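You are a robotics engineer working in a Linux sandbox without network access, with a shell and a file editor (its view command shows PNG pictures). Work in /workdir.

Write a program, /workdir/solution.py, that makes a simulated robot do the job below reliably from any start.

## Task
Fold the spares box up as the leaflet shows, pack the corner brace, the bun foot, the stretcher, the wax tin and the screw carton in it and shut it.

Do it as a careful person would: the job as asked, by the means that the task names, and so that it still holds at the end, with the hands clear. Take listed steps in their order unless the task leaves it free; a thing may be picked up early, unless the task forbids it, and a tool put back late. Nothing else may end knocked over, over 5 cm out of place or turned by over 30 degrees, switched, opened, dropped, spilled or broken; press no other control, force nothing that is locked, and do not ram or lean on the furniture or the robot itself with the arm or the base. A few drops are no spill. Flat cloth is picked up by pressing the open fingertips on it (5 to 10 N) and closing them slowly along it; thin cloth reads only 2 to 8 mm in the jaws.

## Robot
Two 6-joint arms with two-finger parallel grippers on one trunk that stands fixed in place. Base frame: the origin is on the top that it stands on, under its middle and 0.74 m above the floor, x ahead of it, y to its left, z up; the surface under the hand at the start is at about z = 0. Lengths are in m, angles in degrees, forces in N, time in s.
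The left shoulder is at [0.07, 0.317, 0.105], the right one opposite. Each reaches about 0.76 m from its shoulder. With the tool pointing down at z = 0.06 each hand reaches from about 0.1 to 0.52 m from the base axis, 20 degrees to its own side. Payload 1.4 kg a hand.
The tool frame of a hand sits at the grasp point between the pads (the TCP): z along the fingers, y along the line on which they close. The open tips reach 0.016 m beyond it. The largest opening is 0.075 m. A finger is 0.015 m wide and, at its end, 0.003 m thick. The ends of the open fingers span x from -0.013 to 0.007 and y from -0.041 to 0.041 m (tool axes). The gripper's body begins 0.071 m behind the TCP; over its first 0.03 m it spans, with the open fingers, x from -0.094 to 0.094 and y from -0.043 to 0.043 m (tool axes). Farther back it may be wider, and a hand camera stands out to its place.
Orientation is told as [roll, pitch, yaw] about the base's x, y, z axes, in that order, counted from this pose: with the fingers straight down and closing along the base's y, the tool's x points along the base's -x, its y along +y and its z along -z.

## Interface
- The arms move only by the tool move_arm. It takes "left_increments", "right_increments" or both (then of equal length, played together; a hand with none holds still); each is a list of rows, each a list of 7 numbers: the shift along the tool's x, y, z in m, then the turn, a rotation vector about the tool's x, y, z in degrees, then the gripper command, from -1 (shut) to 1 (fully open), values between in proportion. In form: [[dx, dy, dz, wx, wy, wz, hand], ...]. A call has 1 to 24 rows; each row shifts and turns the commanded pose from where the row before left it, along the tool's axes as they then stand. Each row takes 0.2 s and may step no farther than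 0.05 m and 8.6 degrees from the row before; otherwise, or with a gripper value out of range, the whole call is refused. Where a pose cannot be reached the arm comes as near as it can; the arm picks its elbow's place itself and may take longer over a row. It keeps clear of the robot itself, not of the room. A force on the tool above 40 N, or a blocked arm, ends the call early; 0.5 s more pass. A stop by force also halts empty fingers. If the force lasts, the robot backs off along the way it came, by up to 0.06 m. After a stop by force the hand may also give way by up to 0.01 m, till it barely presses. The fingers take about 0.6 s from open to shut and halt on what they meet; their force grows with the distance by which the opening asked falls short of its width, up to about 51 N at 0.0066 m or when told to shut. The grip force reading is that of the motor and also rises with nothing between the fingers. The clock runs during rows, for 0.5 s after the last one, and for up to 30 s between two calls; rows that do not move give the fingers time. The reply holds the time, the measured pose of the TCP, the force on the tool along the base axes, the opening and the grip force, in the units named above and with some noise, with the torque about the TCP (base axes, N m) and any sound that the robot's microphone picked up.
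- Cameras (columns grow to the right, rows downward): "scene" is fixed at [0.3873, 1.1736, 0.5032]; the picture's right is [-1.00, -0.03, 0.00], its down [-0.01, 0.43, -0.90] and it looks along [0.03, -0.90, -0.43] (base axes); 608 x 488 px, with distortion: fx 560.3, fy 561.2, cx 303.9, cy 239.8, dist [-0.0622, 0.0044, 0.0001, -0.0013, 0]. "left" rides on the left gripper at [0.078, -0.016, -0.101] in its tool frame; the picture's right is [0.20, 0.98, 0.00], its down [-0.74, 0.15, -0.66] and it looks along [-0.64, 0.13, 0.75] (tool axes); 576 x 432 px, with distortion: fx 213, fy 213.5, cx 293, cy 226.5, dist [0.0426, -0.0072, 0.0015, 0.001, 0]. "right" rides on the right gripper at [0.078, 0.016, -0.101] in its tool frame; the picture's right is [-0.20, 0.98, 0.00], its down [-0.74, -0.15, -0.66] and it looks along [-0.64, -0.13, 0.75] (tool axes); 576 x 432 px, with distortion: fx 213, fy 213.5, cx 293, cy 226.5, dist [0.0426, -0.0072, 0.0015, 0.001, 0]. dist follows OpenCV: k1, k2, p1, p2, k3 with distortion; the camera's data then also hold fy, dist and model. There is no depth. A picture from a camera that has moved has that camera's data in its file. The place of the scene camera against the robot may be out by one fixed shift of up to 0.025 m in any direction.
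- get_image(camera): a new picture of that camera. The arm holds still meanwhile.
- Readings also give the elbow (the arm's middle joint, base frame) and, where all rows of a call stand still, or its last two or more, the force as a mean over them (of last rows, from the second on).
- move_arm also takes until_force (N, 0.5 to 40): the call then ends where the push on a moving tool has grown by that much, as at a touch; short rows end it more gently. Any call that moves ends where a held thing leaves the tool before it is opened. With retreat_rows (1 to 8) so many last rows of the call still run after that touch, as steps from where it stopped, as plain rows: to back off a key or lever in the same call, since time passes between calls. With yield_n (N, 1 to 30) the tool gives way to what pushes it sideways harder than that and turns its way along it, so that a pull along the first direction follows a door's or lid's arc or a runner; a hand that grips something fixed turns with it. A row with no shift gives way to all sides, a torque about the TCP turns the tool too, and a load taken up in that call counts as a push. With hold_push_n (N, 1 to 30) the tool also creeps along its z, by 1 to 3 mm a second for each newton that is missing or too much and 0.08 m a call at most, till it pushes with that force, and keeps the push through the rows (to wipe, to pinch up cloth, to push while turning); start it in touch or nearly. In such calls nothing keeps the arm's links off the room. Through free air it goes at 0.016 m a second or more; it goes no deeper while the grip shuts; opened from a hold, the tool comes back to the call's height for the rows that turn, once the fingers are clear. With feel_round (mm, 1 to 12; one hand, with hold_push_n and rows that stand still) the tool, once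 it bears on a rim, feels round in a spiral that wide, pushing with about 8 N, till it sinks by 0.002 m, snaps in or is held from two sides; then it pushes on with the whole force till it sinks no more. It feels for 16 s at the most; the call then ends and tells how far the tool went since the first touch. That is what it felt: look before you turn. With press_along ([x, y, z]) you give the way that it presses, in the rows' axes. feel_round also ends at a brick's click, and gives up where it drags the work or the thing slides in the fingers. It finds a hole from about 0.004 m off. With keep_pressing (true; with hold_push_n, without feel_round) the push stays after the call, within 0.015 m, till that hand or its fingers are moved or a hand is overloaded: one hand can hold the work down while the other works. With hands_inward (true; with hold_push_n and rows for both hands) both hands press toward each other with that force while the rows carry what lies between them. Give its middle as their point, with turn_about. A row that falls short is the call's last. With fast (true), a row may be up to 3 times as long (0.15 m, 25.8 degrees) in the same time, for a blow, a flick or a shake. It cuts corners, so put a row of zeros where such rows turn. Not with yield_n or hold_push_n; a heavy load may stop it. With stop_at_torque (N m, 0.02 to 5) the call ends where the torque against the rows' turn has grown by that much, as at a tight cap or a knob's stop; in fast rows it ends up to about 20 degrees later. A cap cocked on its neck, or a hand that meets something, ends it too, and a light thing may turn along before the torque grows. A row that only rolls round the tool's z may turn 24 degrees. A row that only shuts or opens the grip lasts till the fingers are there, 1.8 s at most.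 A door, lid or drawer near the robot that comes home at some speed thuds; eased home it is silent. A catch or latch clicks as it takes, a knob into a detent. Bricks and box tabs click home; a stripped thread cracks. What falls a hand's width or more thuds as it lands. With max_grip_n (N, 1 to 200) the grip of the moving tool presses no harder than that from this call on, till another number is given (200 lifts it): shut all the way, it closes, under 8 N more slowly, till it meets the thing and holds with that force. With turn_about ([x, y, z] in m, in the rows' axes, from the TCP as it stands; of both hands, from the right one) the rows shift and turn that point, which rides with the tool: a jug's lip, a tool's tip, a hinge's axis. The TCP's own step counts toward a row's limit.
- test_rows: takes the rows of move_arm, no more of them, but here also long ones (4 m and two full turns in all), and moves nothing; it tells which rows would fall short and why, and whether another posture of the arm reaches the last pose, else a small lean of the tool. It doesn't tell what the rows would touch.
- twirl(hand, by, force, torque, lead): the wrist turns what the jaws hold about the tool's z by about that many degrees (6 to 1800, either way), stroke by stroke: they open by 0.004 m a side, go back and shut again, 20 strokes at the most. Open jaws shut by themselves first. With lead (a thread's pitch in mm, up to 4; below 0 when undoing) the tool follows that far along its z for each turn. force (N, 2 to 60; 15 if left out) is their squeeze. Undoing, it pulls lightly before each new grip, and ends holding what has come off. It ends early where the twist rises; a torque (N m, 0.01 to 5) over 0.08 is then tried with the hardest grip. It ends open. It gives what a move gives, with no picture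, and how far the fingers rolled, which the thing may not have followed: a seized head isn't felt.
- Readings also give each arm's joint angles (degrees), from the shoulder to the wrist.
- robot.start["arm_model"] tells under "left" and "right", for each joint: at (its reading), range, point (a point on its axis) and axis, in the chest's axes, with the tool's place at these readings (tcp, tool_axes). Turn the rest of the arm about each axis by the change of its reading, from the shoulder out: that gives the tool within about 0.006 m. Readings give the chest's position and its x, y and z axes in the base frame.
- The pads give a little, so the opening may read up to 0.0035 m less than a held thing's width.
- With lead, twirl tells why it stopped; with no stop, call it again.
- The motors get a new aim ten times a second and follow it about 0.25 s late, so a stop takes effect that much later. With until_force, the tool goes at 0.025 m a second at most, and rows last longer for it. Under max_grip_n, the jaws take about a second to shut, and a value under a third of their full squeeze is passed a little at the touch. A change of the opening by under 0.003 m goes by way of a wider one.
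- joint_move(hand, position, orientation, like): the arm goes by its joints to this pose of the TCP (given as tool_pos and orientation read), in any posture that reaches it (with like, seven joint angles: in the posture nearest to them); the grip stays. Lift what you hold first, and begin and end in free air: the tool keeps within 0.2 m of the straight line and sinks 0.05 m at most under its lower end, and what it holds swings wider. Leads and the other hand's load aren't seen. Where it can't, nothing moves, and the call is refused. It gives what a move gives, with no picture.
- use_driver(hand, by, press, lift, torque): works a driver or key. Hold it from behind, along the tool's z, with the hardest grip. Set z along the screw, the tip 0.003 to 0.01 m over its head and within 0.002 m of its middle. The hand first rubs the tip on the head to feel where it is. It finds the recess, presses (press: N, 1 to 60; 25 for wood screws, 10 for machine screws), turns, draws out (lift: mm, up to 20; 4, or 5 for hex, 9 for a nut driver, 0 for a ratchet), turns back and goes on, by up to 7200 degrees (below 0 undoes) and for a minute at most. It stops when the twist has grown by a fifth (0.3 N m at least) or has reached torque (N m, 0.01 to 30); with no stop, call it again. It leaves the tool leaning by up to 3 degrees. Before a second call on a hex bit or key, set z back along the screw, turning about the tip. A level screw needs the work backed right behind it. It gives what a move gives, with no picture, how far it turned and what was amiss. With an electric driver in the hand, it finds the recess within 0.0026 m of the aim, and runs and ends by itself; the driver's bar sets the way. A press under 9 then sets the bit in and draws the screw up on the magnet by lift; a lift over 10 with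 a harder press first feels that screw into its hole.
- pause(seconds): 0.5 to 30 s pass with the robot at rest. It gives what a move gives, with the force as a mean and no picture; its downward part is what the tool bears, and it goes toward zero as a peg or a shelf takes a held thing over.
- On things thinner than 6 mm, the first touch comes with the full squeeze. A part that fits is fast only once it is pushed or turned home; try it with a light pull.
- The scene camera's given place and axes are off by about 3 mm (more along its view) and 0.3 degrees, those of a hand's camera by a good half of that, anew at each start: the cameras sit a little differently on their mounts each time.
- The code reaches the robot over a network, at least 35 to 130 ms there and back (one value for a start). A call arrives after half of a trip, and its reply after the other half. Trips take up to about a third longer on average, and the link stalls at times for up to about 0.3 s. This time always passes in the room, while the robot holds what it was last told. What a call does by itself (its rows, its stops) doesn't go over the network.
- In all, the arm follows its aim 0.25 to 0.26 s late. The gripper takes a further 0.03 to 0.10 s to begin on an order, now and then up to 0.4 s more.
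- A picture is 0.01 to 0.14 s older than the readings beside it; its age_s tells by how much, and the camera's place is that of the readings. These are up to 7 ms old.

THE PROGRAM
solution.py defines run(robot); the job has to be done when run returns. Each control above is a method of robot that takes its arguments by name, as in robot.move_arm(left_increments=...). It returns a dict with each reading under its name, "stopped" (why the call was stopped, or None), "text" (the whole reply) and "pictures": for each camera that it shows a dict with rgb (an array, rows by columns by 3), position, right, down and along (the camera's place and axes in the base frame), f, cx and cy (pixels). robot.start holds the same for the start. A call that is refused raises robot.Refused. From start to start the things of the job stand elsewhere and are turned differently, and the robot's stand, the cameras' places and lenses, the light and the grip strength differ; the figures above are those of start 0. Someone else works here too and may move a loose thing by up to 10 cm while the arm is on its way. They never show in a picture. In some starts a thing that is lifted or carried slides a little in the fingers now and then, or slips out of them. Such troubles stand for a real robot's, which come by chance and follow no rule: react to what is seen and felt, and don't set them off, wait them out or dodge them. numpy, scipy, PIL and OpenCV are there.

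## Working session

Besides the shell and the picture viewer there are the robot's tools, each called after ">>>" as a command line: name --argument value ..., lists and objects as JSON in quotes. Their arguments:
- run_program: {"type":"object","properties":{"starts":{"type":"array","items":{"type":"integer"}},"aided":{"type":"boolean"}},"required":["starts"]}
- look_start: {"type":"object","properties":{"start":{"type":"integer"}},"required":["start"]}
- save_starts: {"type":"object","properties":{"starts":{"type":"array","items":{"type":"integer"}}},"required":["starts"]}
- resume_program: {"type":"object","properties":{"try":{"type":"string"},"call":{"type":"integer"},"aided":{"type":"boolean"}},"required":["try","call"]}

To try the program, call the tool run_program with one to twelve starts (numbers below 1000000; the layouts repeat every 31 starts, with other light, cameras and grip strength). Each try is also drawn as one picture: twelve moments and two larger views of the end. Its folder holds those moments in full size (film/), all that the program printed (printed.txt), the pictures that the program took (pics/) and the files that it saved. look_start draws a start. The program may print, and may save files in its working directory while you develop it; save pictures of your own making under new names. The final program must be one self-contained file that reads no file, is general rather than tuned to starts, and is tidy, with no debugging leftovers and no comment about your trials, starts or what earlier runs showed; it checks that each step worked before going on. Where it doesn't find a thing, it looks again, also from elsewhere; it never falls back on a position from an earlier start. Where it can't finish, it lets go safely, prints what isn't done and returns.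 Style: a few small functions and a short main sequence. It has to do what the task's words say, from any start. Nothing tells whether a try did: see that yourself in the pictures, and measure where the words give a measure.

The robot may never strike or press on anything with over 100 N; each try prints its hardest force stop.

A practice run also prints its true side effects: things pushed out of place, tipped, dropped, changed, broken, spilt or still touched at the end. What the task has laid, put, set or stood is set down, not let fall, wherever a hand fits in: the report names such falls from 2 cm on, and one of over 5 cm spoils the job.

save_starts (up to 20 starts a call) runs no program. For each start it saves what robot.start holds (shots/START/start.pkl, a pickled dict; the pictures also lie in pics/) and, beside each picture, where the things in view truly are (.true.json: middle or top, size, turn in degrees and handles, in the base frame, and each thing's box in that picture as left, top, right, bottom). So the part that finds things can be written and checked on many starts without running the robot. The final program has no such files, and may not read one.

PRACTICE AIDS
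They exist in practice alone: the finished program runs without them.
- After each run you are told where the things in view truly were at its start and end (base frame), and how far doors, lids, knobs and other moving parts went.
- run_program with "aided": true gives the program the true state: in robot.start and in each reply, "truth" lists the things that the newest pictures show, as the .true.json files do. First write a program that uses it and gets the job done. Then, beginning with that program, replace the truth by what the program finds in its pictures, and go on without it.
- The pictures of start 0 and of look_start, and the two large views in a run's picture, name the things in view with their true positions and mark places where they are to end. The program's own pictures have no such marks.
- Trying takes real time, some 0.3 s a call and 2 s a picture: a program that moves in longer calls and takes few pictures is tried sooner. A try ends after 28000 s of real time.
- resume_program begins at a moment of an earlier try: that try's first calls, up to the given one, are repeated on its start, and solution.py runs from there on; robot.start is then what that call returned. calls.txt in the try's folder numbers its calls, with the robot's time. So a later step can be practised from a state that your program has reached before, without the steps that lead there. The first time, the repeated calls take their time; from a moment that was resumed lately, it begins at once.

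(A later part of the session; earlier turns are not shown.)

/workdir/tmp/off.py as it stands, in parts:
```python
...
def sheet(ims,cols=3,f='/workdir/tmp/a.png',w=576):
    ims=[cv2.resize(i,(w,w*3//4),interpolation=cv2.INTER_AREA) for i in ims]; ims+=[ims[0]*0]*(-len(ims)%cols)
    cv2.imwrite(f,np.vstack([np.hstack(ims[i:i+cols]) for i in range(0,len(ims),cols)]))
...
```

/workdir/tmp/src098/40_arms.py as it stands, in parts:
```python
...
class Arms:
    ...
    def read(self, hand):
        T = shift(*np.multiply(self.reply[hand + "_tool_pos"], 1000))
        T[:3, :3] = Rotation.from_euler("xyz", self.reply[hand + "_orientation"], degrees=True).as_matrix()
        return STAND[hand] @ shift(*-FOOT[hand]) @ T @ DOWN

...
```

```bash
cd /workdir && cat tmp/lg.py tmp/it.py tmp/stops.py tmp/jumps.py; cat tmp/off.py
```

```text
"lg.py RUN a b [crease..]: calls in the true box frame"
exec(open('/workdir/tmp/off.py').read())
np.set_printoptions(precision=0)
r=sys.argv[1]; L,err=pickle.load(open(rundir(r)+'/log.pkl','rb')); j=mkjob(pickle.load(open(sorted(glob.glob(rundir(r)+'/state*'),key=lambda f:int(f.split('state')[1][:-4]))[-1],'rb'))); a=j.arms; TR={}
f=lambda x:' '.join('%d'%round(v) for v in np.ravel(x))
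for n,st,step,rep,hs in L:
    TR.update({t['name']:t for t in rep.get('truth',[])})
    if not int(sys.argv[2])<=n<=int(sys.argv[3]): continue
    a.reply=rep; h=hs[0]; B=j.W@tpose(TR,'spares box'); T=inv(B)@a.pose(h); S=inv(B)@step[h][0]; A=tangles({t['name']:t for t in rep.get('truth',[])})
    print(n,'/'.join(st[-2:]),h[0],'cmd',f(place(S)),'is',f(place(T)),'drot',f(rotation(inv(S)@T)),'w',f([step[h][1],a.width(h)]),'F',f(np.array(rep[h+'_contact_force'])@B[:3,:3]),'box',f(spot_of(B)),*[A.get(c) for c in sys.argv[4:] if c[0]!='-'],*(['q',f(a.angles(h))] if '-q' in sys.argv else []))
    if '-t' in sys.argv: print(*[l for l in rep['text'].split('\n') if 'reach' in l])
"it.py RUN.S a b name: an item in the box's and hand's frames"
exec(open('/workdir/tmp/off.py').read())
np.set_printoptions(precision=0)
r=sys.argv[1]; L,err=pickle.load(open(rundir(r)+'/log.pkl','rb')); j=mkjob(pickle.load(open(sorted(glob.glob(rundir(r)+'/state*'),key=lambda f:int(f.split('state')[1][:-4]))[-1],'rb'))); a=j.arms; TR={}
f=lambda x:' '.join('%d'%round(v) for v in np.ravel(x))
for n,st,step,rep,hs in L:
    fresh={t['name']:t for t in rep.get('truth',[])}; TR.update(fresh)
    if not int(sys.argv[2])<=n<=int(sys.argv[3]): continue
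    a.reply=rep; h=hs[0]; B=j.W@tpose(TR,'spares box'); o=[]
    for nm in sys.argv[4:]:
        if nm in fresh: T=j.W@tpose(TR,nm)@shift(z=TR[nm]['centre'][2]*1000); o+=[nm[:3],f(place(inv(B)@T)),'h',f(heading(inv(B)@T)),'t',TR[nm]['tilt'],'inhand',f(place(inv(a.pose(h))@T))]
    print(n,st[-1],h[0],f(place(inv(B)@a.pose(h))),'w',f([a.width(h),rep[h+'_finger_force']]),*o,(rep['stopped'] or '')[:40])
import pickle,glob,sys
for r in sys.argv[1:]:
  for d in sorted(glob.glob(f'/workdir/runs/{int(r):03d}_*')):
    L,_=pickle.load(open(d+'/log.pkl','rb'))
    for n,st,step,rep,hs in L:
        if rep['stopped'] and 'held' not in rep['stopped']: print(d[14:],n,'/'.join(st[-3:]),rep['stopped'][11:60])
"jumps.py RUN: things that moved while no hand was near"
exec(open('/workdir/tmp/off.py').read())
for d in sorted(glob.glob(f'/workdir/runs/{int(sys.argv[1]):03d}_*')):
    try: L,err=pickle.load(open(d+'/log.pkl','rb'))
    except Exception: continue
    last={}; near={}
    for n,st,step,rep,hs in L:
        H=[np.array(rep[h+'_tool_pos'])*1000 for h in FOOT]
        for nm,(p,_) in last.items():
            if min(norm(h-p) for h in H)<(110 if nm!='spares box' else 160): near[nm]=n
        for t in rep.get('truth',[]):
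            if 'now' in t or 'centre' not in t: continue
            p=np.array(t['centre'])*1000; nm=t['name']
            if nm in last and norm(p-last[nm][0])>8 and near.get(nm,-9)<last[nm][1] and not {'carry_box','set_down','shut','lever','bend'}&set(st): print(d[-11:],nm,last[nm][1],n,st[-2:],last[nm][0].round(),p.round())
            last[nm]=(p,n)
"offline helpers: load the program and the views of a run"
import glob,pickle,sys
exec(''.join(open(f).read() for f in sorted(glob.glob('/workdir/src/*.py'))))
np.set_printoptions(suppress=True,precision=2,linewidth=200)
TN={'left lid wing':'left wing','right lid wing':'right wing','lid flap':'flap'}
def rundir(r):
    a,_,b=str(r).partition('.'); return sorted(glob.glob(f'/workdir/runs/{int(a):03d}_start{b or "*"}'))[0]
def mkjob(S):
    STAND.update(S.get('stand',{h:shift(*f) for h,f in FOOT.items()})); job=Job.__new__(Job); vars(job).update(S['job'])
    for k,c in(('arms',Arms),('scene',Scene),('eyes',Eyes)):
        o=c.__new__(c); vars(o).update(S[k]); setattr(job,k,o)
    vars(job).setdefault('creased',{n for n,a in job.scene.angles.items() if a>35}); vars(job.arms).setdefault('refused',{h:[] for h in FOOT}); job.arms.step={h:Step(*s) for h,s in job.arms.step.items()}; job.truth=S['truth']; job.fresh=S['fresh']; job.n=S['n']; job.W=S.get('W',shift())
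    return job
def loadstate(r,k): return mkjob(pickle.load(open(rundir(r)+f'/state{k}.pkl','rb')))
class Canned:
    def __init__(s,c,p): s.r={'pictures':{c:p}}
    def get_image(s,camera): return s.r
def rawviews(r):
    f=open(rundir(r)+'/views.pkl','rb')
    while True:
        try: yield pickle.load(f)
        except EOFError: return
def loadviews(r,pick=lambda n,stack:True):
    out=[]
    for c,p,S,stack in rawviews(r):
        if not pick(S['n'],stack): continue
        p['rgb']=cv2.imdecode(p['rgb'],1); job=mkjob(S); job.eyes.robot=Canned(c,p); v=job.eyes.picture(job,c); v.job=job; v.rgb=p['rgb']; v.stack=stack; v.n=S['n']; v.raw=p; out.append(v)
    return out
def tpose(truth,n): t=truth[n]; return flat(*np.multiply(t['centre'][:2],1000),t['yaw']+180*(n=='spares box'))
def tangles(truth): return {TN.get(n[11:],n[11:]):t['now'] for n,t in truth.items() if 'now' in t}
def xyh(T): return vector(T[0,3],T[1,3],heading(T))
def draw(v,pts=(),mask=True,k=1):
    im=cv2.resize(v.rgb[...,::-1].copy(),None,fx=k,fy=k,interpolation=cv2.INTER_CUBIC)
    if mask:
        cs,_=cv2.findContours(np.uint8(cv2.resize(v.shown,None,fx=k,fy=k)<.5),cv2.RETR_LIST,cv2.CHAIN_APPROX_NONE); cv2.drawContours(im,cs,-1,(255,0,255),1)
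    for P,col in zip(pts,[(0,255,0),(0,0,255),(255,0,0),(0,255,255)]*5):
        for u in v.project(P)[0]: cv2.circle(im,(int(round((u[0]+.5)*k-.5)),int(round((u[1]+.5)*k-.5))),1,col,-1)
    cv2.putText(im,str(v.n),(5,18),0,.6,(0,0,255),2)
    return im
def sheet(ims,cols=3,f='/workdir/tmp/a.png',w=576):
    ims=[cv2.resize(i,(w,w*3//4),interpolation=cv2.INTER_AREA) for i in ims]; ims+=[ims[0]*0]*(-len(ims)%cols)
    cv2.imwrite(f,np.vstack([np.hstack(ims[i:i+cols]) for i in range(0,len(ims),cols)]))
BN=['f%d'%i for i in range(12)]+['rail']*6+['mot','mot','stick','cam']+['arm%d'%i for i in range(8)]
def why(job,hand,step,ign=('box','bench',*SPARES),other=None):
    q=joints(hand,step.pose); out={}
    for tag,qq in(('',q),('ff',q+give(hand,q,step.load))):
        c=balls(hand,qq,step.width); F=links(hand,qq); n=len(HAND_BALLS)
        l=3*np.minimum(qq-JOINT_RANGE[0],JOINT_RANGE[1]-qq); out[f'{tag}j{l.argmin()}']=l.min()
        D={'col':to_segment(c[:n],*apply(STAND[hand],[0*Z,105*Z]))-65-RADII[:n],'up':to_segment(c[:n],place(F[1]),place(F[2]))-52-RADII[:n],'mast':to_mast(as_read(hand,c))-RADII-6}
        if not tag:
            D['env']=job.scene.distance(c,ign)-RADII; D['tab']=c[:,2]-RADII+1000*(np.arange(len(c))<12)
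            if other is not None: D['oth']=(norm(c[:,None]-other,axis=-1)-RADII[:,None]-RADII).min(1)-12
        for k,d in D.items(): out[tag+k+':'+BN[d.argmin()]]=d.min()
        if not step.load.any(): break
    return ' '.join(f'{k}={v:.0f}' for k,v in sorted(out.items(),key=lambda kv:kv[1])[:2] if v<20)
```

View /workdir/runs/098_start25/film.png

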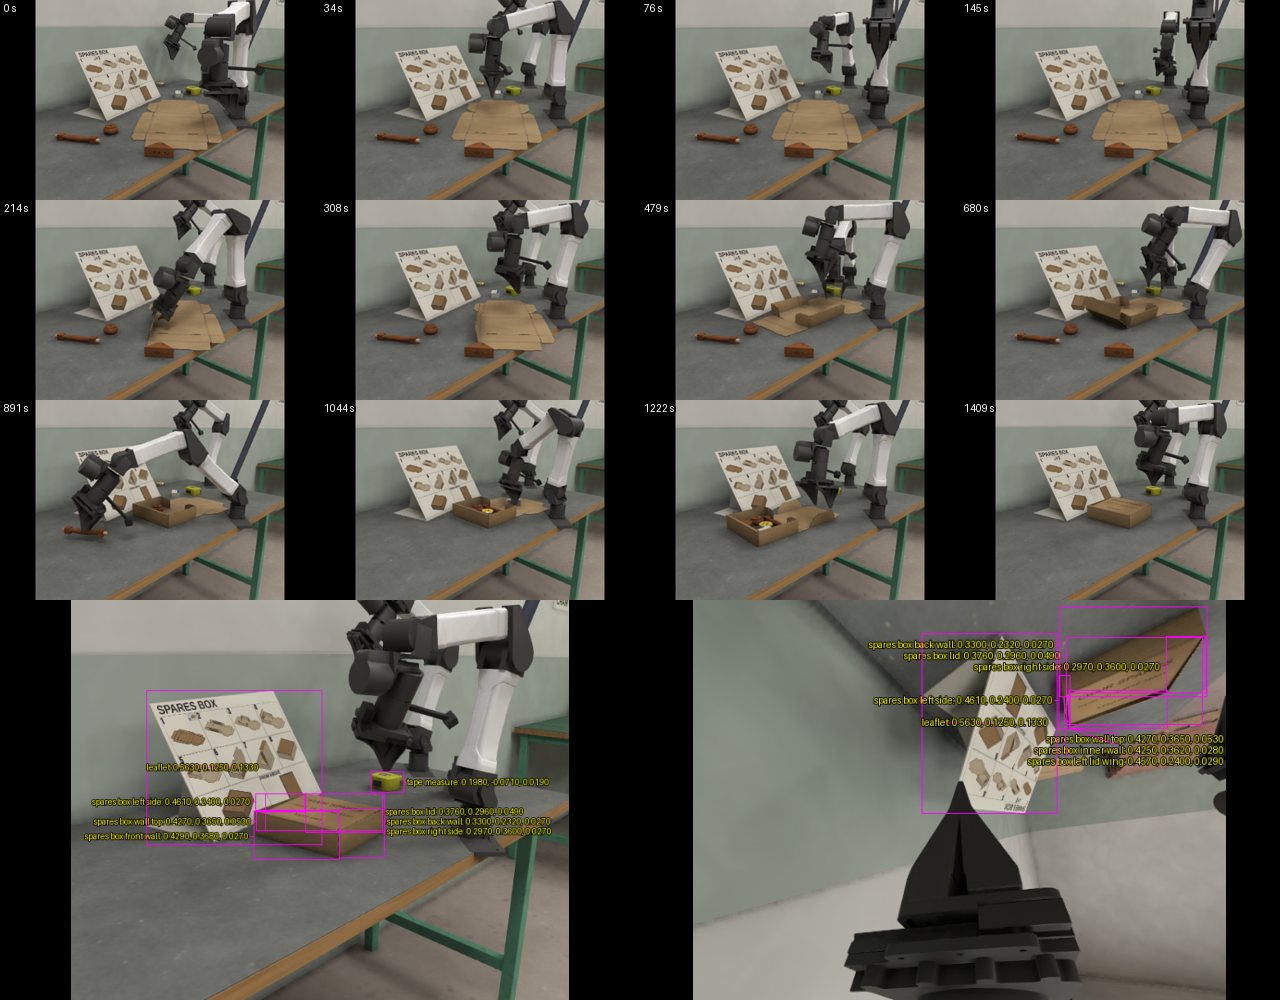

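```bash
cd /workdir && ls pics tmp | head -120; python3 tmp/stops.py 98; python3 tmp/jumps.py 98; python3 tmp/it.py 98.15 262 282 "corner brace"; python3 tmp/it.py 98.25 112 124 "screw carton";  python3 tmp/it.py 98.25 308 324 "corner brace"; python3 tmp/lg.py 98.14 383 392 -q
```

```text
pics:

tmp:
a.png
blank.png
body.pkl
body.py
body2.py
body3.py
body4.pkl
body4.py
body5.py
body6.pkl
body6.py
body7.py
c1.py
c2.py
cache.py
cal.py
debug.py
e.py
e1.py
ed.py
exp1.py
exp10.py
exp11.py
exp2.py
exp3.py
exp4.py
exp5.py
exp6.py
exp7.py
exp8.py
exp9.py
fake.py
far.py
fit0.py
fit1.py
fit2.py
geo.py
grip.py
held.py
i1.py
i2.py
i3.py
i4.py
it.py
jumps.py
k.py
lay.py
lay2.py
layouts.pkl
leaf.py
lev.py
lg.py
lib.py
log.pkl
m0.png
m1.png
m2.png
mk.py
mont.py
o1
o2
o2.txt
off.py
ops.py
p0.txt
p1.py
p1.txt
p2.py
p2_14.pkl
p2_2.pkl
p3.py
p3b.py
plan.py
prof
sag.py
selfc.py
src095
src098
stops.py
t.py
t1.py
v1.py
v2.py
v3.py
v4.py
v5.py
v6.py
v7.py
v8.py
v9.py
w.py
x1.py
x2.py
x3.py
x4.py
098_start0 428 fold_up/lever row 4 (left hand): the force on the tool passed i
098_start2 133 fold_up/lever row 8 (left hand): the force on the tool passed i
098_start25 146 fold_up/lever row 3 (left hand): the force on the tool passed i
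098_start25 245 fold_up/lever row 2 (left hand): the force on the tool passed i
098_start25 454 fold_up/lever row 7 (left hand): the force on the tool passed i
098_start14 leaflet 385 387 ['carry_spare', 'take_hold'] [496.  56. 133.] [516.  51. 133.]
098_start26 spares box 248 249 ['lock_front'] [366. 283.   2.] [365. 283.  11.]
263 travel l -8 299 75 w 60 0 cor 37 343 16 h -4 t 0 inhand -26 2 82 
264 travel l 12 328 72 w 60 0 cor 37 343 16 h -4 t 0 inhand 1 -5 63 
266 take_hold l 39 347 23 w 60 0 cor 37 343 16 h -4 t 0 inhand 3 -6 4 
267 take_hold l 39 350 24 w 37 9 cor 40 348 19 h -7 t 12 inhand 1 -4 3 
268 set_jaws l 41 349 23 w 37 16 cor 40 348 19 h -7 t 12 inhand 3 -3 3 
269 carry_spare l 24 331 45 w 36 16 cor 23 330 38 h -6 t 15 inhand 3 -3 5 
270 travel l -63 168 85 w 36 16 cor -62 165 80 h -31 t 14 inhand -1 -3 5 
271 travel l -69 151 83 w 36 16 cor -68 148 79 h -33 t 15 inhand -1 -3 4 
272 set_down l -64 153 30 w 15 0 cor -27 171 16 h -80 t 0 inhand -10 27 33 stopped in row 6 (left hand): the held t
273 let_go l -65 152 29 w 0 0 cor -27 171 16 h -80 t 0 inhand -11 28 33 
274 let_go r 259 -370 288 w 0 40 cor -27 171 16 h -80 t 0 inhand -185 407 498 
275 set_jaws l -65 152 29 w 20 0 cor -27 171 16 h -80 t 0 inhand -11 28 33 
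276 let_go l -65 151 112 w 20 0 cor -27 171 16 h -80 t 0 inhand 21 -2 103 
277 travel l -40 -61 113 w 0 36 cor -27 171 16 h -80 t 0 inhand 21 242 69 
279 travel l -53 163 77 w 0 36 cor -27 171 16 h -80 t 0 inhand -43 -10 51 
281 travel l -21 179 117 w 0 36 cor -27 171 16 h -80 t 0 inhand 10 -31 96 
114 travel r 21 -435 64 w 63 0 scr 20 -418 13 h 89 t 0 inhand -3 1 54 
116 take_hold r 21 -415 7 w 63 0 scr 20 -418 13 h 89 t 0 inhand 1 1 -6 
117 take_hold r 21 -416 5 w 43 0 scr 20 -418 13 h 89 t 0 inhand -1 1 -8 
118 set_jaws r 21 -416 5 w 40 16 scr 20 -418 13 h 90 t 0 inhand -1 1 -8 
119 carry_spare r 20 -428 40 w 40 16 scr 18 -429 48 h 90 t 1 inhand -2 1 -8 
120 travel r 45 -444 77 w 22 0 scr 40 -424 13 h 85 t 0 inhand 8 12 66 stopped in row 8 (right hand): the held 
121 let_go l -108 211 253 w 0 39 scr 40 -424 13 h 85 t 0 inhand 603 -325 -121 
122 let_go r 45 -443 77 w 0 43 scr 40 -424 13 h 85 t 0 inhand 8 11 65 
123 set_jaws r 45 -443 77 w 20 0 scr 40 -424 13 h 85 t 0 inhand 8 11 65 
124 let_go r 45 -441 113 w 20 0 scr 40 -424 13 h 85 t 0 inhand 22 10 99 
308 travel l -232 233 71 w 59 0 cor -216 244 16 h -142 t 0 inhand -3 -2 58 
310 take_hold l -219 245 11 w 59 0 cor -216 244 16 h -142 t 0 inhand -3 -2 -4 
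311 take_hold l -220 244 9 w 42 0 cor -216 245 16 h -142 t 0 inhand -5 -1 -6 
312 set_jaws l -218 244 9 w 36 16 cor -217 245 16 h -142 t 0 inhand -4 0 -6 
313 carry_spare l -226 237 42 w 36 16 cor -223 238 48 h -142 t 1 inhand -4 -1 -5 
314 travel l -108 216 56 w 17 0 cor -160 245 16 h -166 t 0 inhand 46 48 26 stopped in row 9 (left hand): the held t
315 let_go l -109 218 57 w 0 0 cor -160 245 16 h -166 t 0 inhand 46 46 28 
316 let_go r 259 -380 287 w 0 40 cor -160 245 16 h -166 t 0 inhand -216 556 533 
317 set_jaws l -109 218 57 w 20 0 cor -160 245 16 h -166 t 0 inhand 46 46 28 
318 let_go l -109 219 115 w 20 0 cor -160 245 16 h -166 t 0 inhand 66 44 82 
319 travel l -69 -41 176 w 0 44 cor -160 245 16 h -166 t 0 inhand 200 189 199 
321 travel l -102 224 121 w 0 43 cor -160 245 16 h -166 t 0 inhand 47 18 111 
323 travel l -171 256 113 w 0 44 cor -160 245 16 h -166 t 0 inhand 12 -45 87 
385 take_hold/travel r cmd 348 -346 58 is 349 -347 58 drot 0 0 0 w 75 75 F 0 0 0 box 278 198 0 q 33 -6 127 45 -41 86
387 carry_spare/take_hold r cmd 391 -342 13 is 392 -342 16 drot 0 0 0 w 75 75 F 0 0 1 box 278 198 0 q 25 0 132 26 -39 75
388 carry_spare/take_hold r cmd 391 -342 11 is 392 -343 12 drot 0 0 0 w 52 54 F 0 1 1 box 278 198 0 q 25 0 133 25 -39 75
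389 take_hold/set_jaws r cmd 391 -342 11 is 392 -343 12 drot 0 0 0 w 0 51 F 0 0 0 box 278 198 0 q 25 0 133 25 -39 75
390 transfer/carry_spare r cmd 364 -344 40 is 364 -347 37 drot 1 0 0 w 0 51 F 0 -2 0 box 278 198 0 q 30 -4 129 38 -41 82
391 set_down/travel r cmd -6 -22 84 is 280 -365 191 drot 30 -6 13 w 0 51 F 0 0 -1 box 278 198 0 q 42 -29 115 57 -28 32
392 set_down/travel r cmd -6 -22 84 is 184 -183 229 drot 15 -9 12 w 0 51 F 0 -1 -1 box 278 198 0 q 55 3 84 49 -25 38
```

```bash
cd /workdir && cat src/30_room.py src/20_card.py
```

```text
# ---------------------------------------------------------------- what stands on the bench

Solid = namedtuple("Solid", "colour size rounding corners")


def prism(colour, outline, height):
    corners = np.array([(x * way, y, z) for x, y in outline for way in (1, -1) for z in (0, height)], float)
    return Solid(colour, np.ptp(corners, axis=0), 0, corners)


def disc(colour, *rings):
    angles = np.arange(0, 360, 30)
    corners = np.vstack([vector(r * cos(angles), r * sin(angles), z) for r, z in rings])
    return Solid(colour, np.ptp(corners, axis=0), max(rings)[0], corners)


SOLIDS = {"stretcher": prism("wood", [(80, -10.5), (80, 10.5)], 21),
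          "corner brace": prism("wood", [(42, -18), (7, 18)], 31),
          "screw carton": prism("carton", [(31, -20), (31, 20)], 26),
          "bun foot": disc("wood", (18, 0), (26, 8), (26, 14), (17, 28)),
          "wax tin": disc("yellow", (26, 0), (26, 21)),
          "tape measure": prism("green", [(35, -35), (35, 35)], 38)}
SPARES = ["corner brace", "bun foot", "stretcher", "wax tin", "screw carton"]
LEAFLET, LEAFLET_SLOPE = np.array([420, 297, 150]), 62.6
BENCH = flat(60, 300, -45) @ shift(-50)  # x runs across the bench, from its front edge to the wall
BENCH_DEPTH = 696
UNDER_LID = np.array([200, 165, 72])  # what the box takes up with its lid shut or ajar

# Balls that cover a hand (x, y, z, radius, jaw that they ride on) and its arm (link, x, z, radius).
FINGER_BALLS = [(x, y * jaw, z, r, jaw) for jaw in (1, -1) for x, y, z, r in
                [(0, 1, -4, 4), (-5, 3, -18, 6), (0, 6, -35, 7), (-25, 6, -35, 7), (-3, 11, -62, 11), (-48, 11, -62, 11)]]
HAND_BALLS = np.array(FINGER_BALLS + [(x, y, -100, 17, 0) for x in (-8, -44, -80) for y in (-30, 30)]
                      + [(-44, 0, -145, 32, 0), (-44, 0, -184, 35, 0), (30, 0, -138, 14, 0), (78, 16, -119, 20, 0)], float)
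ARM_BALLS = [(3, -40, 74, 36), (3, 0, 0, 40), (2, -15, 190, 35), (2, -30, 130, 35), (2, -45, 70, 35), (2, -30, 5, 65),
             (1, 0, 180, 45), (1, 0, 100, 45)]
RADII = np.r_[HAND_BALLS[:, 3], [ball[3] for ball in ARM_BALLS]]


def to_block(points, T, size, rounding=0):
    """Distance from a block whose middle is at T."""
    beyond = np.abs((points - place(T)) @ T[:3, :3]) - size / 2 + (rounding, rounding, 0)
    across = norm(np.maximum(beyond[..., :2], 0), axis=-1) + np.minimum(beyond[..., :2].max(-1), 0) - rounding
    above = beyond[..., 2]
    return np.hypot(np.maximum(across, 0), np.maximum(above, 0)) + np.minimum(np.maximum(across, above), 0)


def to_solid(points, name, T):
    if name == "leaflet":
        return to_block(points, T @ spin(X, LEAFLET_SLOPE) @ shift(0, LEAFLET[1] / 2, -LEAFLET[2] / 2), LEAFLET)
    solid = SOLIDS[name]
    return to_block(points, T @ shift(z=solid.size[2] / 2), solid.size, solid.rounding)


def to_mast(points):
    return np.minimum(to_segment(points, 0 * Z, 50 * Z) - 50, to_segment(points, 50 * Z, vector(-50, 0, 500)) - 28)


def hand_balls(width):
    return HAND_BALLS[:, :3] + np.multiply.outer(np.multiply(width, 0.5), HAND_BALLS[:, 4:] * Y)


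def balls(hand, q, width):
    """Where the balls that cover the hand and its arm are."""
    frames = links(hand, q)
    arm = [apply(frames[link], [(x, 0, z)]) for link, x, z, _ in ARM_BALLS]
    return np.concatenate([apply(frames[-1], hand_balls(width) * (1, -1 if hand == LEFT else 1, 1))] + arm, axis=-2)


def own_room(hand, q, width, refused):
    """Room that an arm has to its joints' limits, to the robot's body and to postures refused before, at these readings of its joints."""
    centres, count, frames = as_read(hand, balls(hand, q, width)), len(HAND_BALLS), links(hand, q)
    shoulder, elbow = (as_read(hand, place(T)[..., None, :]) for T in frames[1:3])
    own_base, other_base = (to_segment(centres, FOOT[each], FOOT[each] + 105 * Z) for each in (hand, OTHER[hand]))
    mount = to_segment(centres - FOOT[hand], vector(23, -81, 42), vector(23, 81, 42))
    camera = np.arange(len(RADII)) == count - 1
    itself = np.min([own_base - 65 - 24 * camera, mount - 21, to_segment(centres, shoulder, elbow) - 52], axis=0) - RADII
    body = np.minimum(to_mast(centres) - 6, other_base - 115) - RADII
    limits = 3 * np.minimum((q - JOINT_RANGE[0]) * (1, 1, 0.4, 1, 1, 1), JOINT_RANGE[1] - q)
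    wrist_ahead = dot(place(frames[4] - frames[0]), frames[0][..., :3, 0]) * 2 - 40
    return np.min([limits.min(-1), wrist_ahead, itself[..., :count].min(-1), body.min(-1),
                   *(2 * norm(q - each, axis=-1) - 20 for each in refused)], axis=0)


def as_read(hand, points):
    """Where the robot, which keeps its parts apart by its readings, believes points of an arm to be."""
    return apply(shift(*FOOT[hand]) @ inv(STAND[hand]), points)


def gap_between(centres, others):
    radii = RADII + 5 + 10 * (np.arange(len(RADII)) >= len(HAND_BALLS))
    squares = dot(centres, centres)[..., :, None] + dot(others, others)[..., None, :] - 2 * centres @ np.swapaxes(others, -1, -2)
    return ((np.sqrt(np.abs(squares)) - radii).min(-1) - radii).min(-1)


class Scene:
    """What is known of the box and the other things."""

    def __init__(self):
        self.box, self.angles, self.places = None, {}, {}

    def is_packed(self, name):
        """Whether a spare lies on the box's floor, clear of where the flap and the wings go."""
        if name not in self.places:
            return False
        corners = apply(inv(self.box) @ self.places[name], SOLIDS[name].corners)
        return bool(np.all((np.abs(corners[:, 0]) < 94) & (corners[:, 1] > -84) & (corners[:, 1] < 67)))

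    def move_box(self, box):
        for name in filter(self.is_packed, SPARES):
            self.places[name] = box @ inv(self.box) @ self.places[name]
        self.box = box

    def distance(self, points, ignoring=()):
        """Distance of points from all that isn't named."""
        found = [to_solid(points, name, T) for name, T in self.places.items() if name not in ignoring]
        if self.box is not None and "box" not in ignoring:
            found.append(cKDTree(apply(self.box, rim(self.angles, 8))).query(points, distance_upper_bound=60)[0] - CARD)
            if self.angles.get("back wall", 0) > 20:
                found.append(to_block(points, self.box @ shift(z=UNDER_LID[2] / 2), UNDER_LID))
        return np.min(found + [to_mast(points), BENCH_DEPTH - (points - place(BENCH)) @ BENCH[:3, 0]], axis=0)

    def room(self, centres, ignoring=()):
        """Room around an arm's balls; the fingers may touch the bench if that is named."""
        first = len(FINGER_BALLS) if "bench" in ignoring else 0
        return np.minimum((self.distance(centres, ignoring) - RADII).min(-1), (centres[..., 2] - RADII)[..., first:].min(-1))


def route(start, goal, room, wanted, spread):
    """Points on a way from start to goal, by a detour if need be, where room(points) is as wanted or as at the ends."""
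    random = np.random.default_rng(0)
    ends = room(np.array([start, goal])) - 2

    def clear(these, those):
        lines = np.linspace([way[-1] for way in these], [way[-1] for way in those], 24, axis=1)
        needed = np.minimum(*(end + 10 * share * norm((lines - p) / spread, axis=-1) for end, p in zip(ends, (start, goal))))
        return (room(lines) >= np.minimum(needed, wanted * share)).all(1)

    def gone(way):
        return np.r_[0, np.cumsum(norm(np.diff(way, axis=0) / spread, axis=1))]

    def some(ways, count):
        return [ways[k] for k in random.integers(len(ways), size=count)]

    trees = [[start]], [[goal]]
    for share in (1, 1, 0.7, 0.7, 0.5, 0.5, 0.4, 0.4, 0.3, 0.3, 0.3, 0.2, 0.2, 0.2):
        out, back = (some(tree, min(len(trees[0]) * len(trees[1]), 200)) for tree in trees)
        ways = [a + b[::-1] for a, b, joined in zip(out, back, clear(out, back)) if joined]
        if ways:
            way = np.array(min(ways, key=lambda each: gone(each)[-1]))
            return vector(*(np.interp(np.linspace(0, gone(way)[-1], 60), gone(way), column) for column in way.T))
        for tree in trees:
            old = some(tree, 80)
            new = [way + [way[-1] + random.normal(size=len(start)) * spread * random.uniform(0.2, 0.9)] for way in old]
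            tree += [way for way, fits in zip(new, clear(old, new)) if fits]
    raise Snag("there is no clear way")


# ---------------------------------------------------------------- the box
# Its frame lies under the middle of its floor, with x toward its left side and y toward its front.

Panel = namedtuple("Panel", "parent crease corners")
CARD, WALL = 3, 53


def panel(parent, corners):
    """A panel whose outline starts and ends on its crease. The crease's frame has y pointing into it."""
    corners = np.array(corners, float)
    middle, (dx, dy) = (corners[0] + corners[-1]) / 2, corners[0] - corners[-1]
    if (corners.mean(0) - middle) @ (-dy, dx) < 0:
        return panel(parent, corners[::-1])
    return Panel(parent, flat(*middle, atan(dy, dx)), np.c_[corners, np.zeros(len(corners))])


def blank():
    def mirrored(*half):
        return [*half, *((-x, y) for x, y in half[::-1])]

    panels = {"floor": panel(None, mirrored((101.5, -84.2), (101.5, 84.2))),
              "front wall": panel("floor", mirrored((100, 84.2), (100, 135.1))),
              "wall top": panel("front wall", mirrored((99, 135.1), (99, 141.8))),
              "inner wall": panel("wall top", mirrored((98.5, 141.8), (96.2, 191.3))),
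              "back wall": panel("floor", mirrored((100, -84.2), (100, -135.1))),
              "lid": panel("back wall", mirrored((97, -135.1), (97, -292.3))),
              "flap": panel("lid", mirrored((92, -292.3), (81.2, -336.1)))}
    side = np.array([(101.5, -80.7), (152.7, -80.7), (152.7, 80.7), (101.5, 80.7)])
    ear = np.array([(150.7, 80.7), (150.7, 120.6), (140.7, 140.9), (103.7, 140.9), (103.7, 80.7)])
    wing = np.array([(97, -140), (113, -147), (126, -163), (140.2, -187), (140.2, -270), (97, -287)])
    for name, way in (("left", 1), ("right", -1)):
        panels[name + " side"] = panel("floor", side * (way, 1))
        panels[name + " front ear"] = panel(name + " side", ear * (way, 1))
        panels[name + " back ear"] = panel(name + " side", np.minimum(ear, (151, 139.4)) * (way, -1))
        panels[name + " wing"] = panel("lid", wing * (way, 1))
    return panels


PANELS = blank()


def hinge(angle):
    """Folding by an angle, in the crease's frame."""
    return shift(z=CARD / 2) @ spin(X, angle) @ shift(z=-CARD / 2)


def folded(name, angles):
    """How a panel has moved from its place in the flat blank."""
    parent, crease, _ = PANELS[name]
    if parent is None:
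        return shift()
    return folded(parent, angles) @ crease @ hinge(angles.get(name, 0)) @ inv(crease)


def rim(angles, spacing=20):
    """Points all along the panels' edges, in the box's frame."""
    return np.vstack([apply(folded(name, angles), along_outline(p.corners, spacing)[0]) for name, p in PANELS.items()])
```

```bash
cd /workdir && head -20 tmp/leaf.py; ls runs | head -12; ls runs/003*/pics | head -30
```

```text
__name__='x'
exec(open('tmp/fit2.py').read())
import json,glob
def flat(x,y,a): return pose(turn(UP,a),[x,y,0])
def sample(img,px): 
    return cv2.remap(img,px[...,0].astype(np.float32),px[...,1].astype(np.float32),cv2.INTER_LINEAR,borderMode=cv2.BORDER_REPLICATE)
def place(P,X):
    c,s=np.cos(np.radians(X[:,2:3])),np.sin(np.radians(X[:,2:3]))
    return np.stack([X[:,:1]+c*P[:,0]-s*P[:,1],X[:,1:2]+s*P[:,0]+c*P[:,1],0*c+P[:,2]],-1)
def leaflet(V):
    g=cv2.GaussianBlur(V.rgb.astype(np.float32),(0,0),1.); f=np.log(g.min(2)+10)+0*g[...,0]
    def ring(m):
        t=np.linspace(-1,1,16); a=np.r_[t*.19,t*.19,0*t+.21+m,0*t-.21-m]; b=np.r_[0*t-m,0*t+.297+m,.148+.13*t,.148+.13*t]
        return np.c_[a,-.096+b*.46,b*.888]
    rng=np.random.default_rng(0); X=rng.uniform([.35,-.15,-165],[.7,.2,-105],(20000,3))
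    for m in [.015,.012,.008,.005,.004]:
        d=sample(f,V.project(place(ring(-m),X)))-sample(f,V.project(place(ring(m),X)))
        sc=np.clip(d,-.1,.35).mean(1); o=np.argsort(-sc)[:20]; best=X[o[0]]
        X=np.repeat(X[o],150,0)+rng.normal(size=(3000,3))*[m*.7,m*.7,m*200]
    return best,sc.max()
003_start0
004_start0
005_start0
005_start12
005_start24
005_start5
006_start0
006_start12
007_start0
008_start0
009_start0
010_start0
000_left.json
000_left.png
000_right.json
000_right.png
000_scene.json
000_scene.png
003_left.json
003_left.png
005_left.json
005_left.png
008_left.json
008_left.png
009_scene.json
009_scene.png
011_left.json
011_left.png
013_left.json
013_left.png
016_left.json
016_left.png
017_scene.json
017_scene.png
019_left.json
019_left.png
020_scene.json
020_scene.png
022_left.json
022_left.png
025_left.json
025_left.png
```

```bash
cd /workdir && cat src/50_see.py
```

```text
# ---------------------------------------------------------------- pictures

def ramp(value, low, high):
    return np.clip((value - low) / (high - low), 0, 1)


# How much a pixel has each colour, from how much lighter, redder and yellower than the bench it is.
COLOURS = {"card": lambda light, red, yellow: ramp(red + yellow, 0.08, 0.34) * ramp(np.abs(red - 0.66 * yellow), 0.14, 0.08),
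           "wood": lambda light, red, yellow: ramp(red - 0.66 * yellow, 0.04, 0.13) * ramp(red, 0.08, 0.2),
           "yellow": lambda light, red, yellow: ramp(yellow - 1.5 * red, 0.1, 0.3),
           "green": lambda light, red, yellow: ramp(yellow - 1.5 * red, 0.15, 0.45) * ramp(red - 0.09 * yellow, 0.02, -0.01),
           "paper": lambda light, red, yellow: ramp(light, 0.2, 0.45) * ramp(red + yellow, 0.25, 0.15),
           "blue": lambda light, red, yellow: ramp(red + yellow, -0.12, -0.4),
           "carton": lambda light, *hues: np.maximum(COLOURS["paper"](light + 0.1, *hues), COLOURS["blue"](light, *hues))}


class View:
    """A picture, with its lens, its camera's pose and the part of it that the robot hides."""

    def __init__(self, picture, camera):
        self.camera, self.dist = camera, np.array(picture.get("dist", np.zeros(5)), float)
        self.lens = np.array([[picture["f"], 0, picture["cx"] - 0.5], [0, picture.get("fy", picture["f"]), picture["cy"] - 0.5], [0, 0, 1]])
        self.pose = shift(*np.multiply(picture["position"], 1000))
        self.pose[:3, :3] = Rotation.from_matrix(np.column_stack([picture[k] for k in ("right", "down", "along")])).as_matrix()
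        r, g, b = cv2.split(np.log(cv2.GaussianBlur(np.asarray(picture["rgb"], np.float32), (0, 0), 0.7) + 8))
        self.tones = np.array([g, r - g, g - b])
        self.shown = np.ones(g.shape, np.float32)

    def project(self, points, pose=None):
        """The pixels of points, far outside the picture where the lens can't see them; and pixels to a mm there."""
        pose = self.pose if pose is None else pose
        seen = (points - place(pose)) @ pose[:3, :3]
        depth = np.maximum(seen[..., 2], norm(seen[..., :2], axis=-1) / 4 + 0.1)
        x, y = seen[..., 0] / depth, seen[..., 1] / depth
        k1, k2, p1, p2, k3 = self.dist
        r2 = np.minimum(x * x + y * y, 3.2)
        scale = 1 + r2 * (k1 + r2 * (k2 + r2 * k3))
        u, v = x * scale + 2 * p1 * x * y + p2 * (r2 + 2 * x * x), y * scale + p1 * (r2 + 2 * y * y) + 2 * p2 * x * y
        return vector(u, v) * self.lens.diagonal()[:2] + self.lens[:2, 2], self.lens[0, 0] / depth

    def on_level(self, pixels, z):
        """The points at height z that these pixels show."""
        x, y = cv2.undistortPoints(np.reshape(pixels, (-1, 1, 2)).astype(float), self.lens, self.dist)[:, 0].T
        rays = vector(x, y, 1) @ self.pose[:3, :3].T
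        return place(self.pose) + rays * (z - self.pose[2, 3]) / np.minimum(rays[:, 2:], -1e-3)

    def blot(self, mask, corners):
        """Clear the part of a mask that a convex body covers."""
        points = np.linspace(corners[:, None], corners, 9).reshape(-1, 3)
        points = points[(points - place(self.pose)) @ self.pose[:3, 2] > -30]
        if len(points):
            cv2.fillConvexPoly(mask, cv2.convexHull(self.project(points)[0].round().astype(np.int32)), 0)

    def colour(self, name):
        return COLOURS[name](*self.tones).astype(np.float32)


def sample(image, pixels):
    rows = pixels.reshape(-1, pixels.shape[-2], 2).astype(np.float32)
    return cv2.remap(image, rows, None, cv2.INTER_LINEAR).reshape(pixels.shape[:-1])


class Eyes:
    """Takes pictures, and knows how the cameras sit and how they show the grey of the bench."""

    def __init__(self, robot):
        self.robot, self.grey, self.given = robot, {}, {}
        for hand in FOOT:
            tool = shift(*np.multiply(robot.start[hand + "_tool_pos"], 1000))
            tool[:3, :3] = Rotation.from_matrix(np.transpose(robot.start["arm_model"][hand]["tool_axes"])).as_matrix()
            self.given[hand] = TCP @ inv(tool) @ View(robot.start["pictures"][hand], hand).pose
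        self.mount = dict(self.given)

    def picture(self, job, camera):
        view = View(self.robot.get_image(camera=camera)["pictures"][camera], camera)
        if camera in FOOT:
            q = joints(camera, STAND[camera] @ shift(*-FOOT[camera]) @ view.pose @ inv(self.given[camera]))
            view.joints = q + sag(camera, q)
            view.pose = links(camera, view.joints + job.arms.error[camera])[-1] @ self.mount[camera]
        for hand in FOOT:
            self.hide_arm(view, hand, job.arms.angles(hand), job.arms.width(hand))
        self.balance(view)
        return view

    def hide_arm(self, view, hand, q, width):
        own = len(HAND_BALLS) + 2 if hand == view.camera else 0
        centres = np.vstack([balls(hand, q, width)[own:], apply(STAND[hand], np.outer((30, 90, 150), Z))])
        pixels, scales = view.project(centres)
        for pixel, radius in zip(pixels.astype(int).tolist(), scales * (np.r_[RADII[own:], 45, 45, 45] + 8)):
            cv2.circle(view.shown, pixel, int(min(radius, 250)), 0, -1)
        if own:
            T = view.pose @ inv(self.mount[hand])
            finger = np.vstack([vector(*grid((8, -8), (-1.5, 5), 2)), vector(*grid((9, -72), (-3, 29), -74))]) + Y * width / 2
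            for part in (finger, finger * (1, -1, 1), vector(*grid((9, -96), np.array([1, -1]) * max(52, width / 2 + 30), (-72, -150)))):
                view.blot(view.shown, apply(T, part))

    def balance(self, view):
        """Make the picture's tones relative to the bench's."""
        pixels = view.project(apply(BENCH, vector(*grid(np.arange(30, 400, 12), np.arange(-440, 700, 12), 0))))[0]
        tones = np.array([sample(tone, pixels) for tone in view.tones]).T
        grey = (sample(view.shown, pixels) == 1) & (np.abs(tones[:, 1:].sum(1)) < 0.2) & (tones[:, 0] > 4.2)
        known = self.grey.setdefault(view.camera, [])
        if grey.sum() > 60:
            known.append(np.median(tones[grey], axis=0))
        view.tones -= np.median(known or [(4.7, 0, 0)], axis=0).astype(np.float32)[:, None, None]


def search(score, guesses, reaches, arm):
    """The best of the guesses (x, y, heading), refined at ever shorter reach, and its score; arm is the thing's radius."""
    random = np.random.default_rng(0)
    for reach in reaches:
        scores = np.concatenate([score(flat(*guesses[k:k + 1000].T), reach) for k in range(0, len(guesses), 1000)])
        best = guesses[np.argsort(-scores)[:8]]
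        guesses = np.vstack([best, best.repeat(25, 0) + random.normal(size=(200, 3)) * reach * (0.6, 0.6, 35 / arm)])
    return flat(*best[0]), scores.max()


def guesses_near(T, distance, turn, count=200):
    spread = np.random.default_rng(1).uniform(-1, 1, (count, 3)) * (distance, distance, turn)
    return vector(T[0, 3], T[1, 3], heading(T)) + np.vstack([np.zeros(3), spread])


# ---------------------------------------------------------------- finding the box

def depth_inside(name, points):
    """How far points of the flat blank lie inside a panel's outline."""
    corners = PANELS[name].corners
    inward = np.cross(Z, np.roll(corners, -1, 0) - corners)
    inward /= norm(inward, axis=1)[:, None]
    return (points @ inward.T - dot(corners, inward)).min(-1)


def panel_edges(name):
    """Points on a panel's free edges and on its own crease, the way along them, and which are on the crease."""
    points, along, side = along_outline(PANELS[name].corners, 6)
    crease = (side == len(PANELS[name].corners) - 1) & (name != "floor")
    joined = np.max([depth_inside(other, points + np.cross(along, Z) * 0.3) for other in PANELS], axis=0) > 0
    return [each[crease | ~joined] for each in (points + Z * CARD / 2, along, crease)]


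EDGES = {name: panel_edges(name) for name in PANELS}


def box_edges(angles):
    """Points on the box's edges, points a mm along them, a mm outside and on the card's face; and which of them make a line."""
    points, sharp = [], []
    shape = np.broadcast(0, *angles.values()).shape
    for name, (on, along, crease) in EDGES.items():
        T = np.broadcast_to(folded(name, angles), shape + (4, 4))
        points.append([apply(T, on + offset) for offset in (0, along, np.cross(along, Z), np.outer(~crease, Z * CARD / 2))])
        sharp.append(~crease | (np.broadcast_to(angles.get(name, 0), shape)[..., None] > 40))
    return *np.concatenate(points, axis=-2), np.concatenate(sharp, axis=-1)


def unhidden(points, eye, angles):
    """Which points no panel hides from the eye, all in the box's frame."""
    clear = True
    for name in PANELS:
        T = shift(z=-CARD / 2) @ inv(folded(name, angles))
        a, b = apply(T, points), apply(T, [eye])
        part = a[..., 2] / (a[..., 2] - b[..., 2] + 1e-9)
        clear = clear & ~((part > 0.02) & (part < 1) & (depth_inside(name, a + (b - a) * part[..., None]) > -1.5))
    return clear


def across(view, on, along, outside, pose=None):
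    """Pixels of points on edges, the outward way across the edges in the picture, and pixels to a mm."""
    pixels, scale = view.project(on, pose)
    way = (view.project(along, pose)[0] - pixels)[..., ::-1] * (1, -1)
    way /= norm(way, axis=-1, keepdims=True) + 1e-9
    return pixels, way * np.sign(dot(view.project(outside, pose)[0] - pixels, way))[..., None], scale


def edge_match(view, box, angles, used=slice(None)):
    """A function that tells, for poses of the box, how well each of the edge points used shows, and if it should."""
    *points, sharp = box_edges(angles)
    points, card = [each[..., used, :] for each in points], view.colour("card")
    sharp = sharp[..., used] & unhidden(points[0], place(inv(box) @ view.pose), angles)

    def match(boxes, reach):
        *edges, faces = (apply(boxes, each) for each in points)
        pixels, way, scale = across(view, *edges)
        pixels += way * np.abs(dot(view.project(faces)[0] - pixels, way))[..., None]
        way *= np.maximum(reach * scale, 1.3)[..., None]
        (card_in, light_in, shown_in), (card_out, light_out, shown_out) = (
            [sample(image, side) for image in (card, view.tones[0], view.shown)] for side in (pixels - way, pixels + way))
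        shading = card_in * card_out * ramp(np.abs(light_in - light_out), 0.03, 0.3) * (reach < 6)
        shown = sharp * shown_in * shown_out
        return (card_in - card_out + 0.7 * shading) * shown, shown

    return match


def hangs_on(name, creases):
    return name is not None and (name in creases or hangs_on(PANELS[name].parent, creases))


def fit_box(view, box, angles, guesses, reaches, unsure=()):
    """The pose of the box by the panels that hang on no unsure crease, and the share of their edges that show where they should."""
    sure = np.concatenate([np.full(len(edges[0]), not hangs_on(name, unsure)) for name, edges in EDGES.items()])
    match = edge_match(view, box, angles, np.flatnonzero(sure)[::1 + len(guesses) // 2000])
    fitted, _ = search(lambda boxes, reach: match(boxes, reach)[0].sum(-1) - np.minimum(norm(place(boxes - box), axis=-1), 30) / 6,
                       guesses, reaches, 170)
    found, shown = np.sum(match(fitted, 3), axis=1)
    return fitted, found / (shown + 10)


def fit_angles(view, box, angles, creases):
    """The angles of one or two creases."""
    best, count = ((56, 61), (44, 17))[len(creases) - 1]
    for span, reaches in ((best + 3, (2 * len(creases), 4 * len(creases))), (7, (1.5, 3))):
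        trials = best + vector(*grid(*[np.linspace(-span, span, count)] * len(creases)))
        match = edge_match(view, box, {**angles, **dict(zip(creases, trials.T))})
        best = trials[np.argmax(sum((found - 0.1 * shown).sum(-1) for found, shown in (match(box, reach) for reach in reaches)))]
    return dict(zip(creases, best))


def flat_outline():
    """Points on the top edge of the flat blank where it borders on the bench, as box_edges gives them."""
    on, along, outside, _, sharp = box_edges({})
    free = sharp & (np.max([depth_inside(name, on + 7 * (outside - on)) for name in PANELS], axis=0) < -3)
    free &= ~((on[:, 1] > 190) & (np.abs(np.abs(on[:, 0]) - 56) < 20))  # the tabs
    return np.array([on, along, outside])[:, free] + Z * CARD / 2


def find_outline(view, pose, outline, reach):
    """The points of the blank's outline that show within reach pixels of their place, their pixels and the way across."""
    pixels, way, _ = across(view, *outline, pose)
    steps = np.arange(-reach - 2, reach + 2.1, 0.5)
    lines = pixels[:, None] + way[:, None] * steps[:, None]
    profile = sample(view.colour("card") if reach > 4 else view.tones.sum(0), lines)
    drop = profile[:, :-4] - profile[:, 4:]
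    peak = np.maximum(drop - 0.7 * drop.max(1, keepdims=True), 0) * (np.abs(np.arange(drop.shape[1]) - drop.argmax(1)[:, None]) < 4)
    offset = peak @ steps[2:-2] / (peak.sum(1) + 1e-9)
    good = (drop.max(1) > 0.12) & (np.abs(offset) < reach) & (sample(view.shown, lines).min(1) == 1)
    return good, (pixels + way * offset[:, None])[good], way[good]


def calibrate(job, views):
    """Fit the blank's pose and each arm's joint errors, camera mount and stand to the blank's outline."""
    eyes, box, outline = job.eyes, job.scene.box, flat_outline()
    of_arm = [0.5, 0.5, 0.5, 3, 2, 4, 1.5, 1.5, 1.5, 0.15, 0.15, 0.15, 12, 4, 1.5, 0.3, 0.4]
    doubt = np.r_[30, 30, 5, of_arm * 2, np.tile([0.1, 0.05, 0.05, 0.05, 0.05, 0.08], len(views))]
    found = np.zeros(len(doubt))

    def arm(hand, x):
        return motion(FOOT[hand] + x[12:15], (x[15], x[16] - 0.9, 0)), x[:6], eyes.given[hand] @ motion(x[6:9], x[9:12])

    def poses(view, x):
        stand, error, mount = arm(view.camera, x[3:20])
        return stand @ inv(STAND[view.camera]) @ links(view.camera, view.joints + error + x[20:])[-1] @ mount, box @ flat(*x[:3])

    parts = [np.r_[:3, np.arange(3, 20) + 17 * (view.camera == RIGHT), 37 + 6 * k:43 + 6 * k] for k, view in enumerate(views)]
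    for reach in (60, 50, 40, 32, 25, 20, 14, 10, 6, 4, 3, 3):
        stiff, misses = np.diag(doubt ** -2.0), []
        pull = stiff @ found
        for view, part in zip(views, parts):
            camera, blank_pose = poses(view, found[part])
            good, pixels, way = find_outline(view, camera, apply(blank_pose, outline), reach)
            miss = np.array([dot(view.project(apply(B, outline[0, good]), C)[0] - pixels, way)
                             for C, B in (poses(view, x) for x in found[part] + 1e-4 * np.eye(27, 26, -1))])
            slope, weight = (miss[1:] - miss[0]) / 1e-4, 1 / (max(0.45, reach / 8) ** 2 + miss[0] ** 2)
            stiff[np.ix_(part, part)] += slope * weight @ slope.T
            pull[part] += slope * weight @ miss[0]
            misses += [np.median(np.abs(miss[0])) if good.sum() > 20 else reach]
        found -= np.linalg.solve(stiff, pull)
    if np.percentile(misses, 80) > 0.4:
        raise Snag("the blank's outline doesn't fit the pictures")
    for view, part in zip(views, parts):
        view.pose, job.scene.box = poses(view, found[part])
    for hand, x in zip(FOOT, found[3:37].reshape(2, 17)):
        stand, error, eyes.mount[hand] = arm(hand, x)
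        job.arms.correct(hand, stand, error)


# ---------------------------------------------------------------- finding the other things

def looks(name):
    """The colour and the corners of each convex part by which a thing is known."""
    if name == "leaflet":
        return [("paper", apply(spin(X, LEAFLET_SLOPE), vector(*grid((-0.5, 0.5), (0, 1), 0)) * LEAFLET))]
    colour, size, _, corners = SOLIDS[name]
    top = corners[corners[:, 2] == size[2]]
    block, (x, angle) = vector(*grid((48, 68), (-10.5, 10.5), (0, 21))), grid((-48, 48), np.arange(0, 360, 45))
    return {"stretcher": [(colour, vector(x, 9.5 * cos(angle), 10.5 + 9.5 * sin(angle))), (colour, block), (colour, block * (-1, 1, 1))],
            "screw carton": [(colour, top), ("blue", np.maximum(top, (-size[0], 9, 0)))],
            "wax tin": [(colour, top * (0.88, 0.88, 1))],
            "tape measure": [(colour, corners * (0.88, 0.88, 1))]}.get(name, [(colour, corners)])


def silhouette_match(view, colour, shown, corners, reach):
    """For convex bodies, how much more of a colour lies just inside their outline than outside, and how much shows."""
    pixels, scale = view.project(corners)
    ways = vector(cos(np.arange(0, 360, 15)), sin(np.arange(0, 360, 15)))
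    hull = np.take_along_axis(pixels, np.argmax(pixels @ ways.T, axis=1)[..., None], axis=1)
    sides = np.roll(hull, -1, 1) - hull
    length = norm(sides, axis=-1) + 1e-6
    out = sides[..., ::-1] * (1, -1) / length[..., None] * np.maximum(reach * scale.mean(1), 1.2)[:, None, None]
    found = visible = 0
    for part in (0.1, 0.3, 0.5, 0.7, 0.9):
        inner, outer = hull + part * sides - out, hull + part * sides + out
        weight = sample(shown, inner) * sample(shown, outer) * length / length.sum(1, keepdims=True) / 5
        found, visible = found + dot(sample(colour, inner) - sample(colour, outer), weight), visible + weight.sum(1)
    return np.array([found, visible]) * np.minimum(2 * scale.mean(1), 1) ** 2


def blob_guesses(view, colour, level):
    """A guess at every heading for each patch of a colour on the bench."""
    _, _, stats, centres = cv2.connectedComponentsWithStats(cv2.morphologyEx(np.uint8(colour > 0.5), cv2.MORPH_CLOSE, np.ones((3, 3))))
    points = view.on_level(centres, level)
    across_bench = apply(inv(BENCH), points)[:, 0]
    area = stats[:, cv2.CC_STAT_AREA] / view.project(points)[1] ** 2
    points = points[(area > 250) & (area < 15000) & (across_bench > 0) & (across_bench < BENCH_DEPTH + 10) & (norm(points, axis=1) < 1150)]
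    return [guesses_near(shift(*point), 22, 180, 1500) for point in points]


def fit_thing(scene, name, views, guesses=None, reaches=(7, 5, 3, 2, 1.2, 1)):
    """The pose of a thing that fits the pictures best, and how well (0 to 1)."""
    parts, images = looks(name), []
    level = shift(z=scene.places[name][2, 3] if name in scene.places and guesses is not None else 0)
    for view in views:
        shown = view.shown.copy()
        for other, T in scene.places.items():
            for colour, corners in looks(other):
                if other != name and colour in ("paper", "green", parts[0][0]):
                    view.blot(shown, apply(T, corners + 4 * np.sign(corners - corners.mean(0)) * (1 + (colour != "wood"))))
        images += [(view, view.colour(colour), shown, corners) for colour, corners in parts]
    if guesses is None:
        guesses = [each for view, colour, shown, corners in images[::len(parts)] for each in blob_guesses(view, colour * shown, corners[:, 2].mean())]
        if not guesses:
            return None, 0
        guesses = np.vstack(guesses)[::1 + len(guesses) // 5]

    def score(poses, reach):
        found, visible = sum(silhouette_match(*each, apply(level @ poses, corners), reach) for *each, corners in images) / len(parts)
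        return found / np.maximum(visible + 0.1, 0.8)

    T, _ = search(score, guesses, reaches, norm(parts[-1][1][:, :2], axis=1).max())
    return level @ T, score(T[None], max(3, reaches[-1]))[0]
```

```bash
cd /workdir && cat > tmp/leaf2.py <<'E'
exec(open('/workdir/tmp/off.py').read())
import json
best=[]
for f in glob.glob('/workdir/runs/00[34]*/pics/*_left.png')+glob.glob('/workdir/runs/00[34]*/pics/*_right.png'):
    im=cv2.imread(f); w=((im.min(2)>150)).mean(); best.append((w,f))
best.sort(reverse=True); print(best[:6])
sheet([cv2.imread(f) for _,f in best[:4]],2,w=768)
E
python3 tmp/leaf2.py
```

```text
[(np.float64(0.7371881430041153), '/workdir/runs/003_start0/pics/011_left.png'), (np.float64(0.6141050990226338), '/workdir/runs/003_start0/pics/013_left.png'), (np.float64(0.5769796489197531), '/workdir/runs/003_start0/pics/008_left.png'), (np.float64(0.34845598636831276), '/workdir/runs/004_start0/pics/000_right.png'), (np.float64(0.34845598636831276), '/workdir/runs/003_start0/pics/000_right.png'), (np.float64(0.25829475308641975), '/workdir/runs/004_start0/pics/057_left.png')]
```

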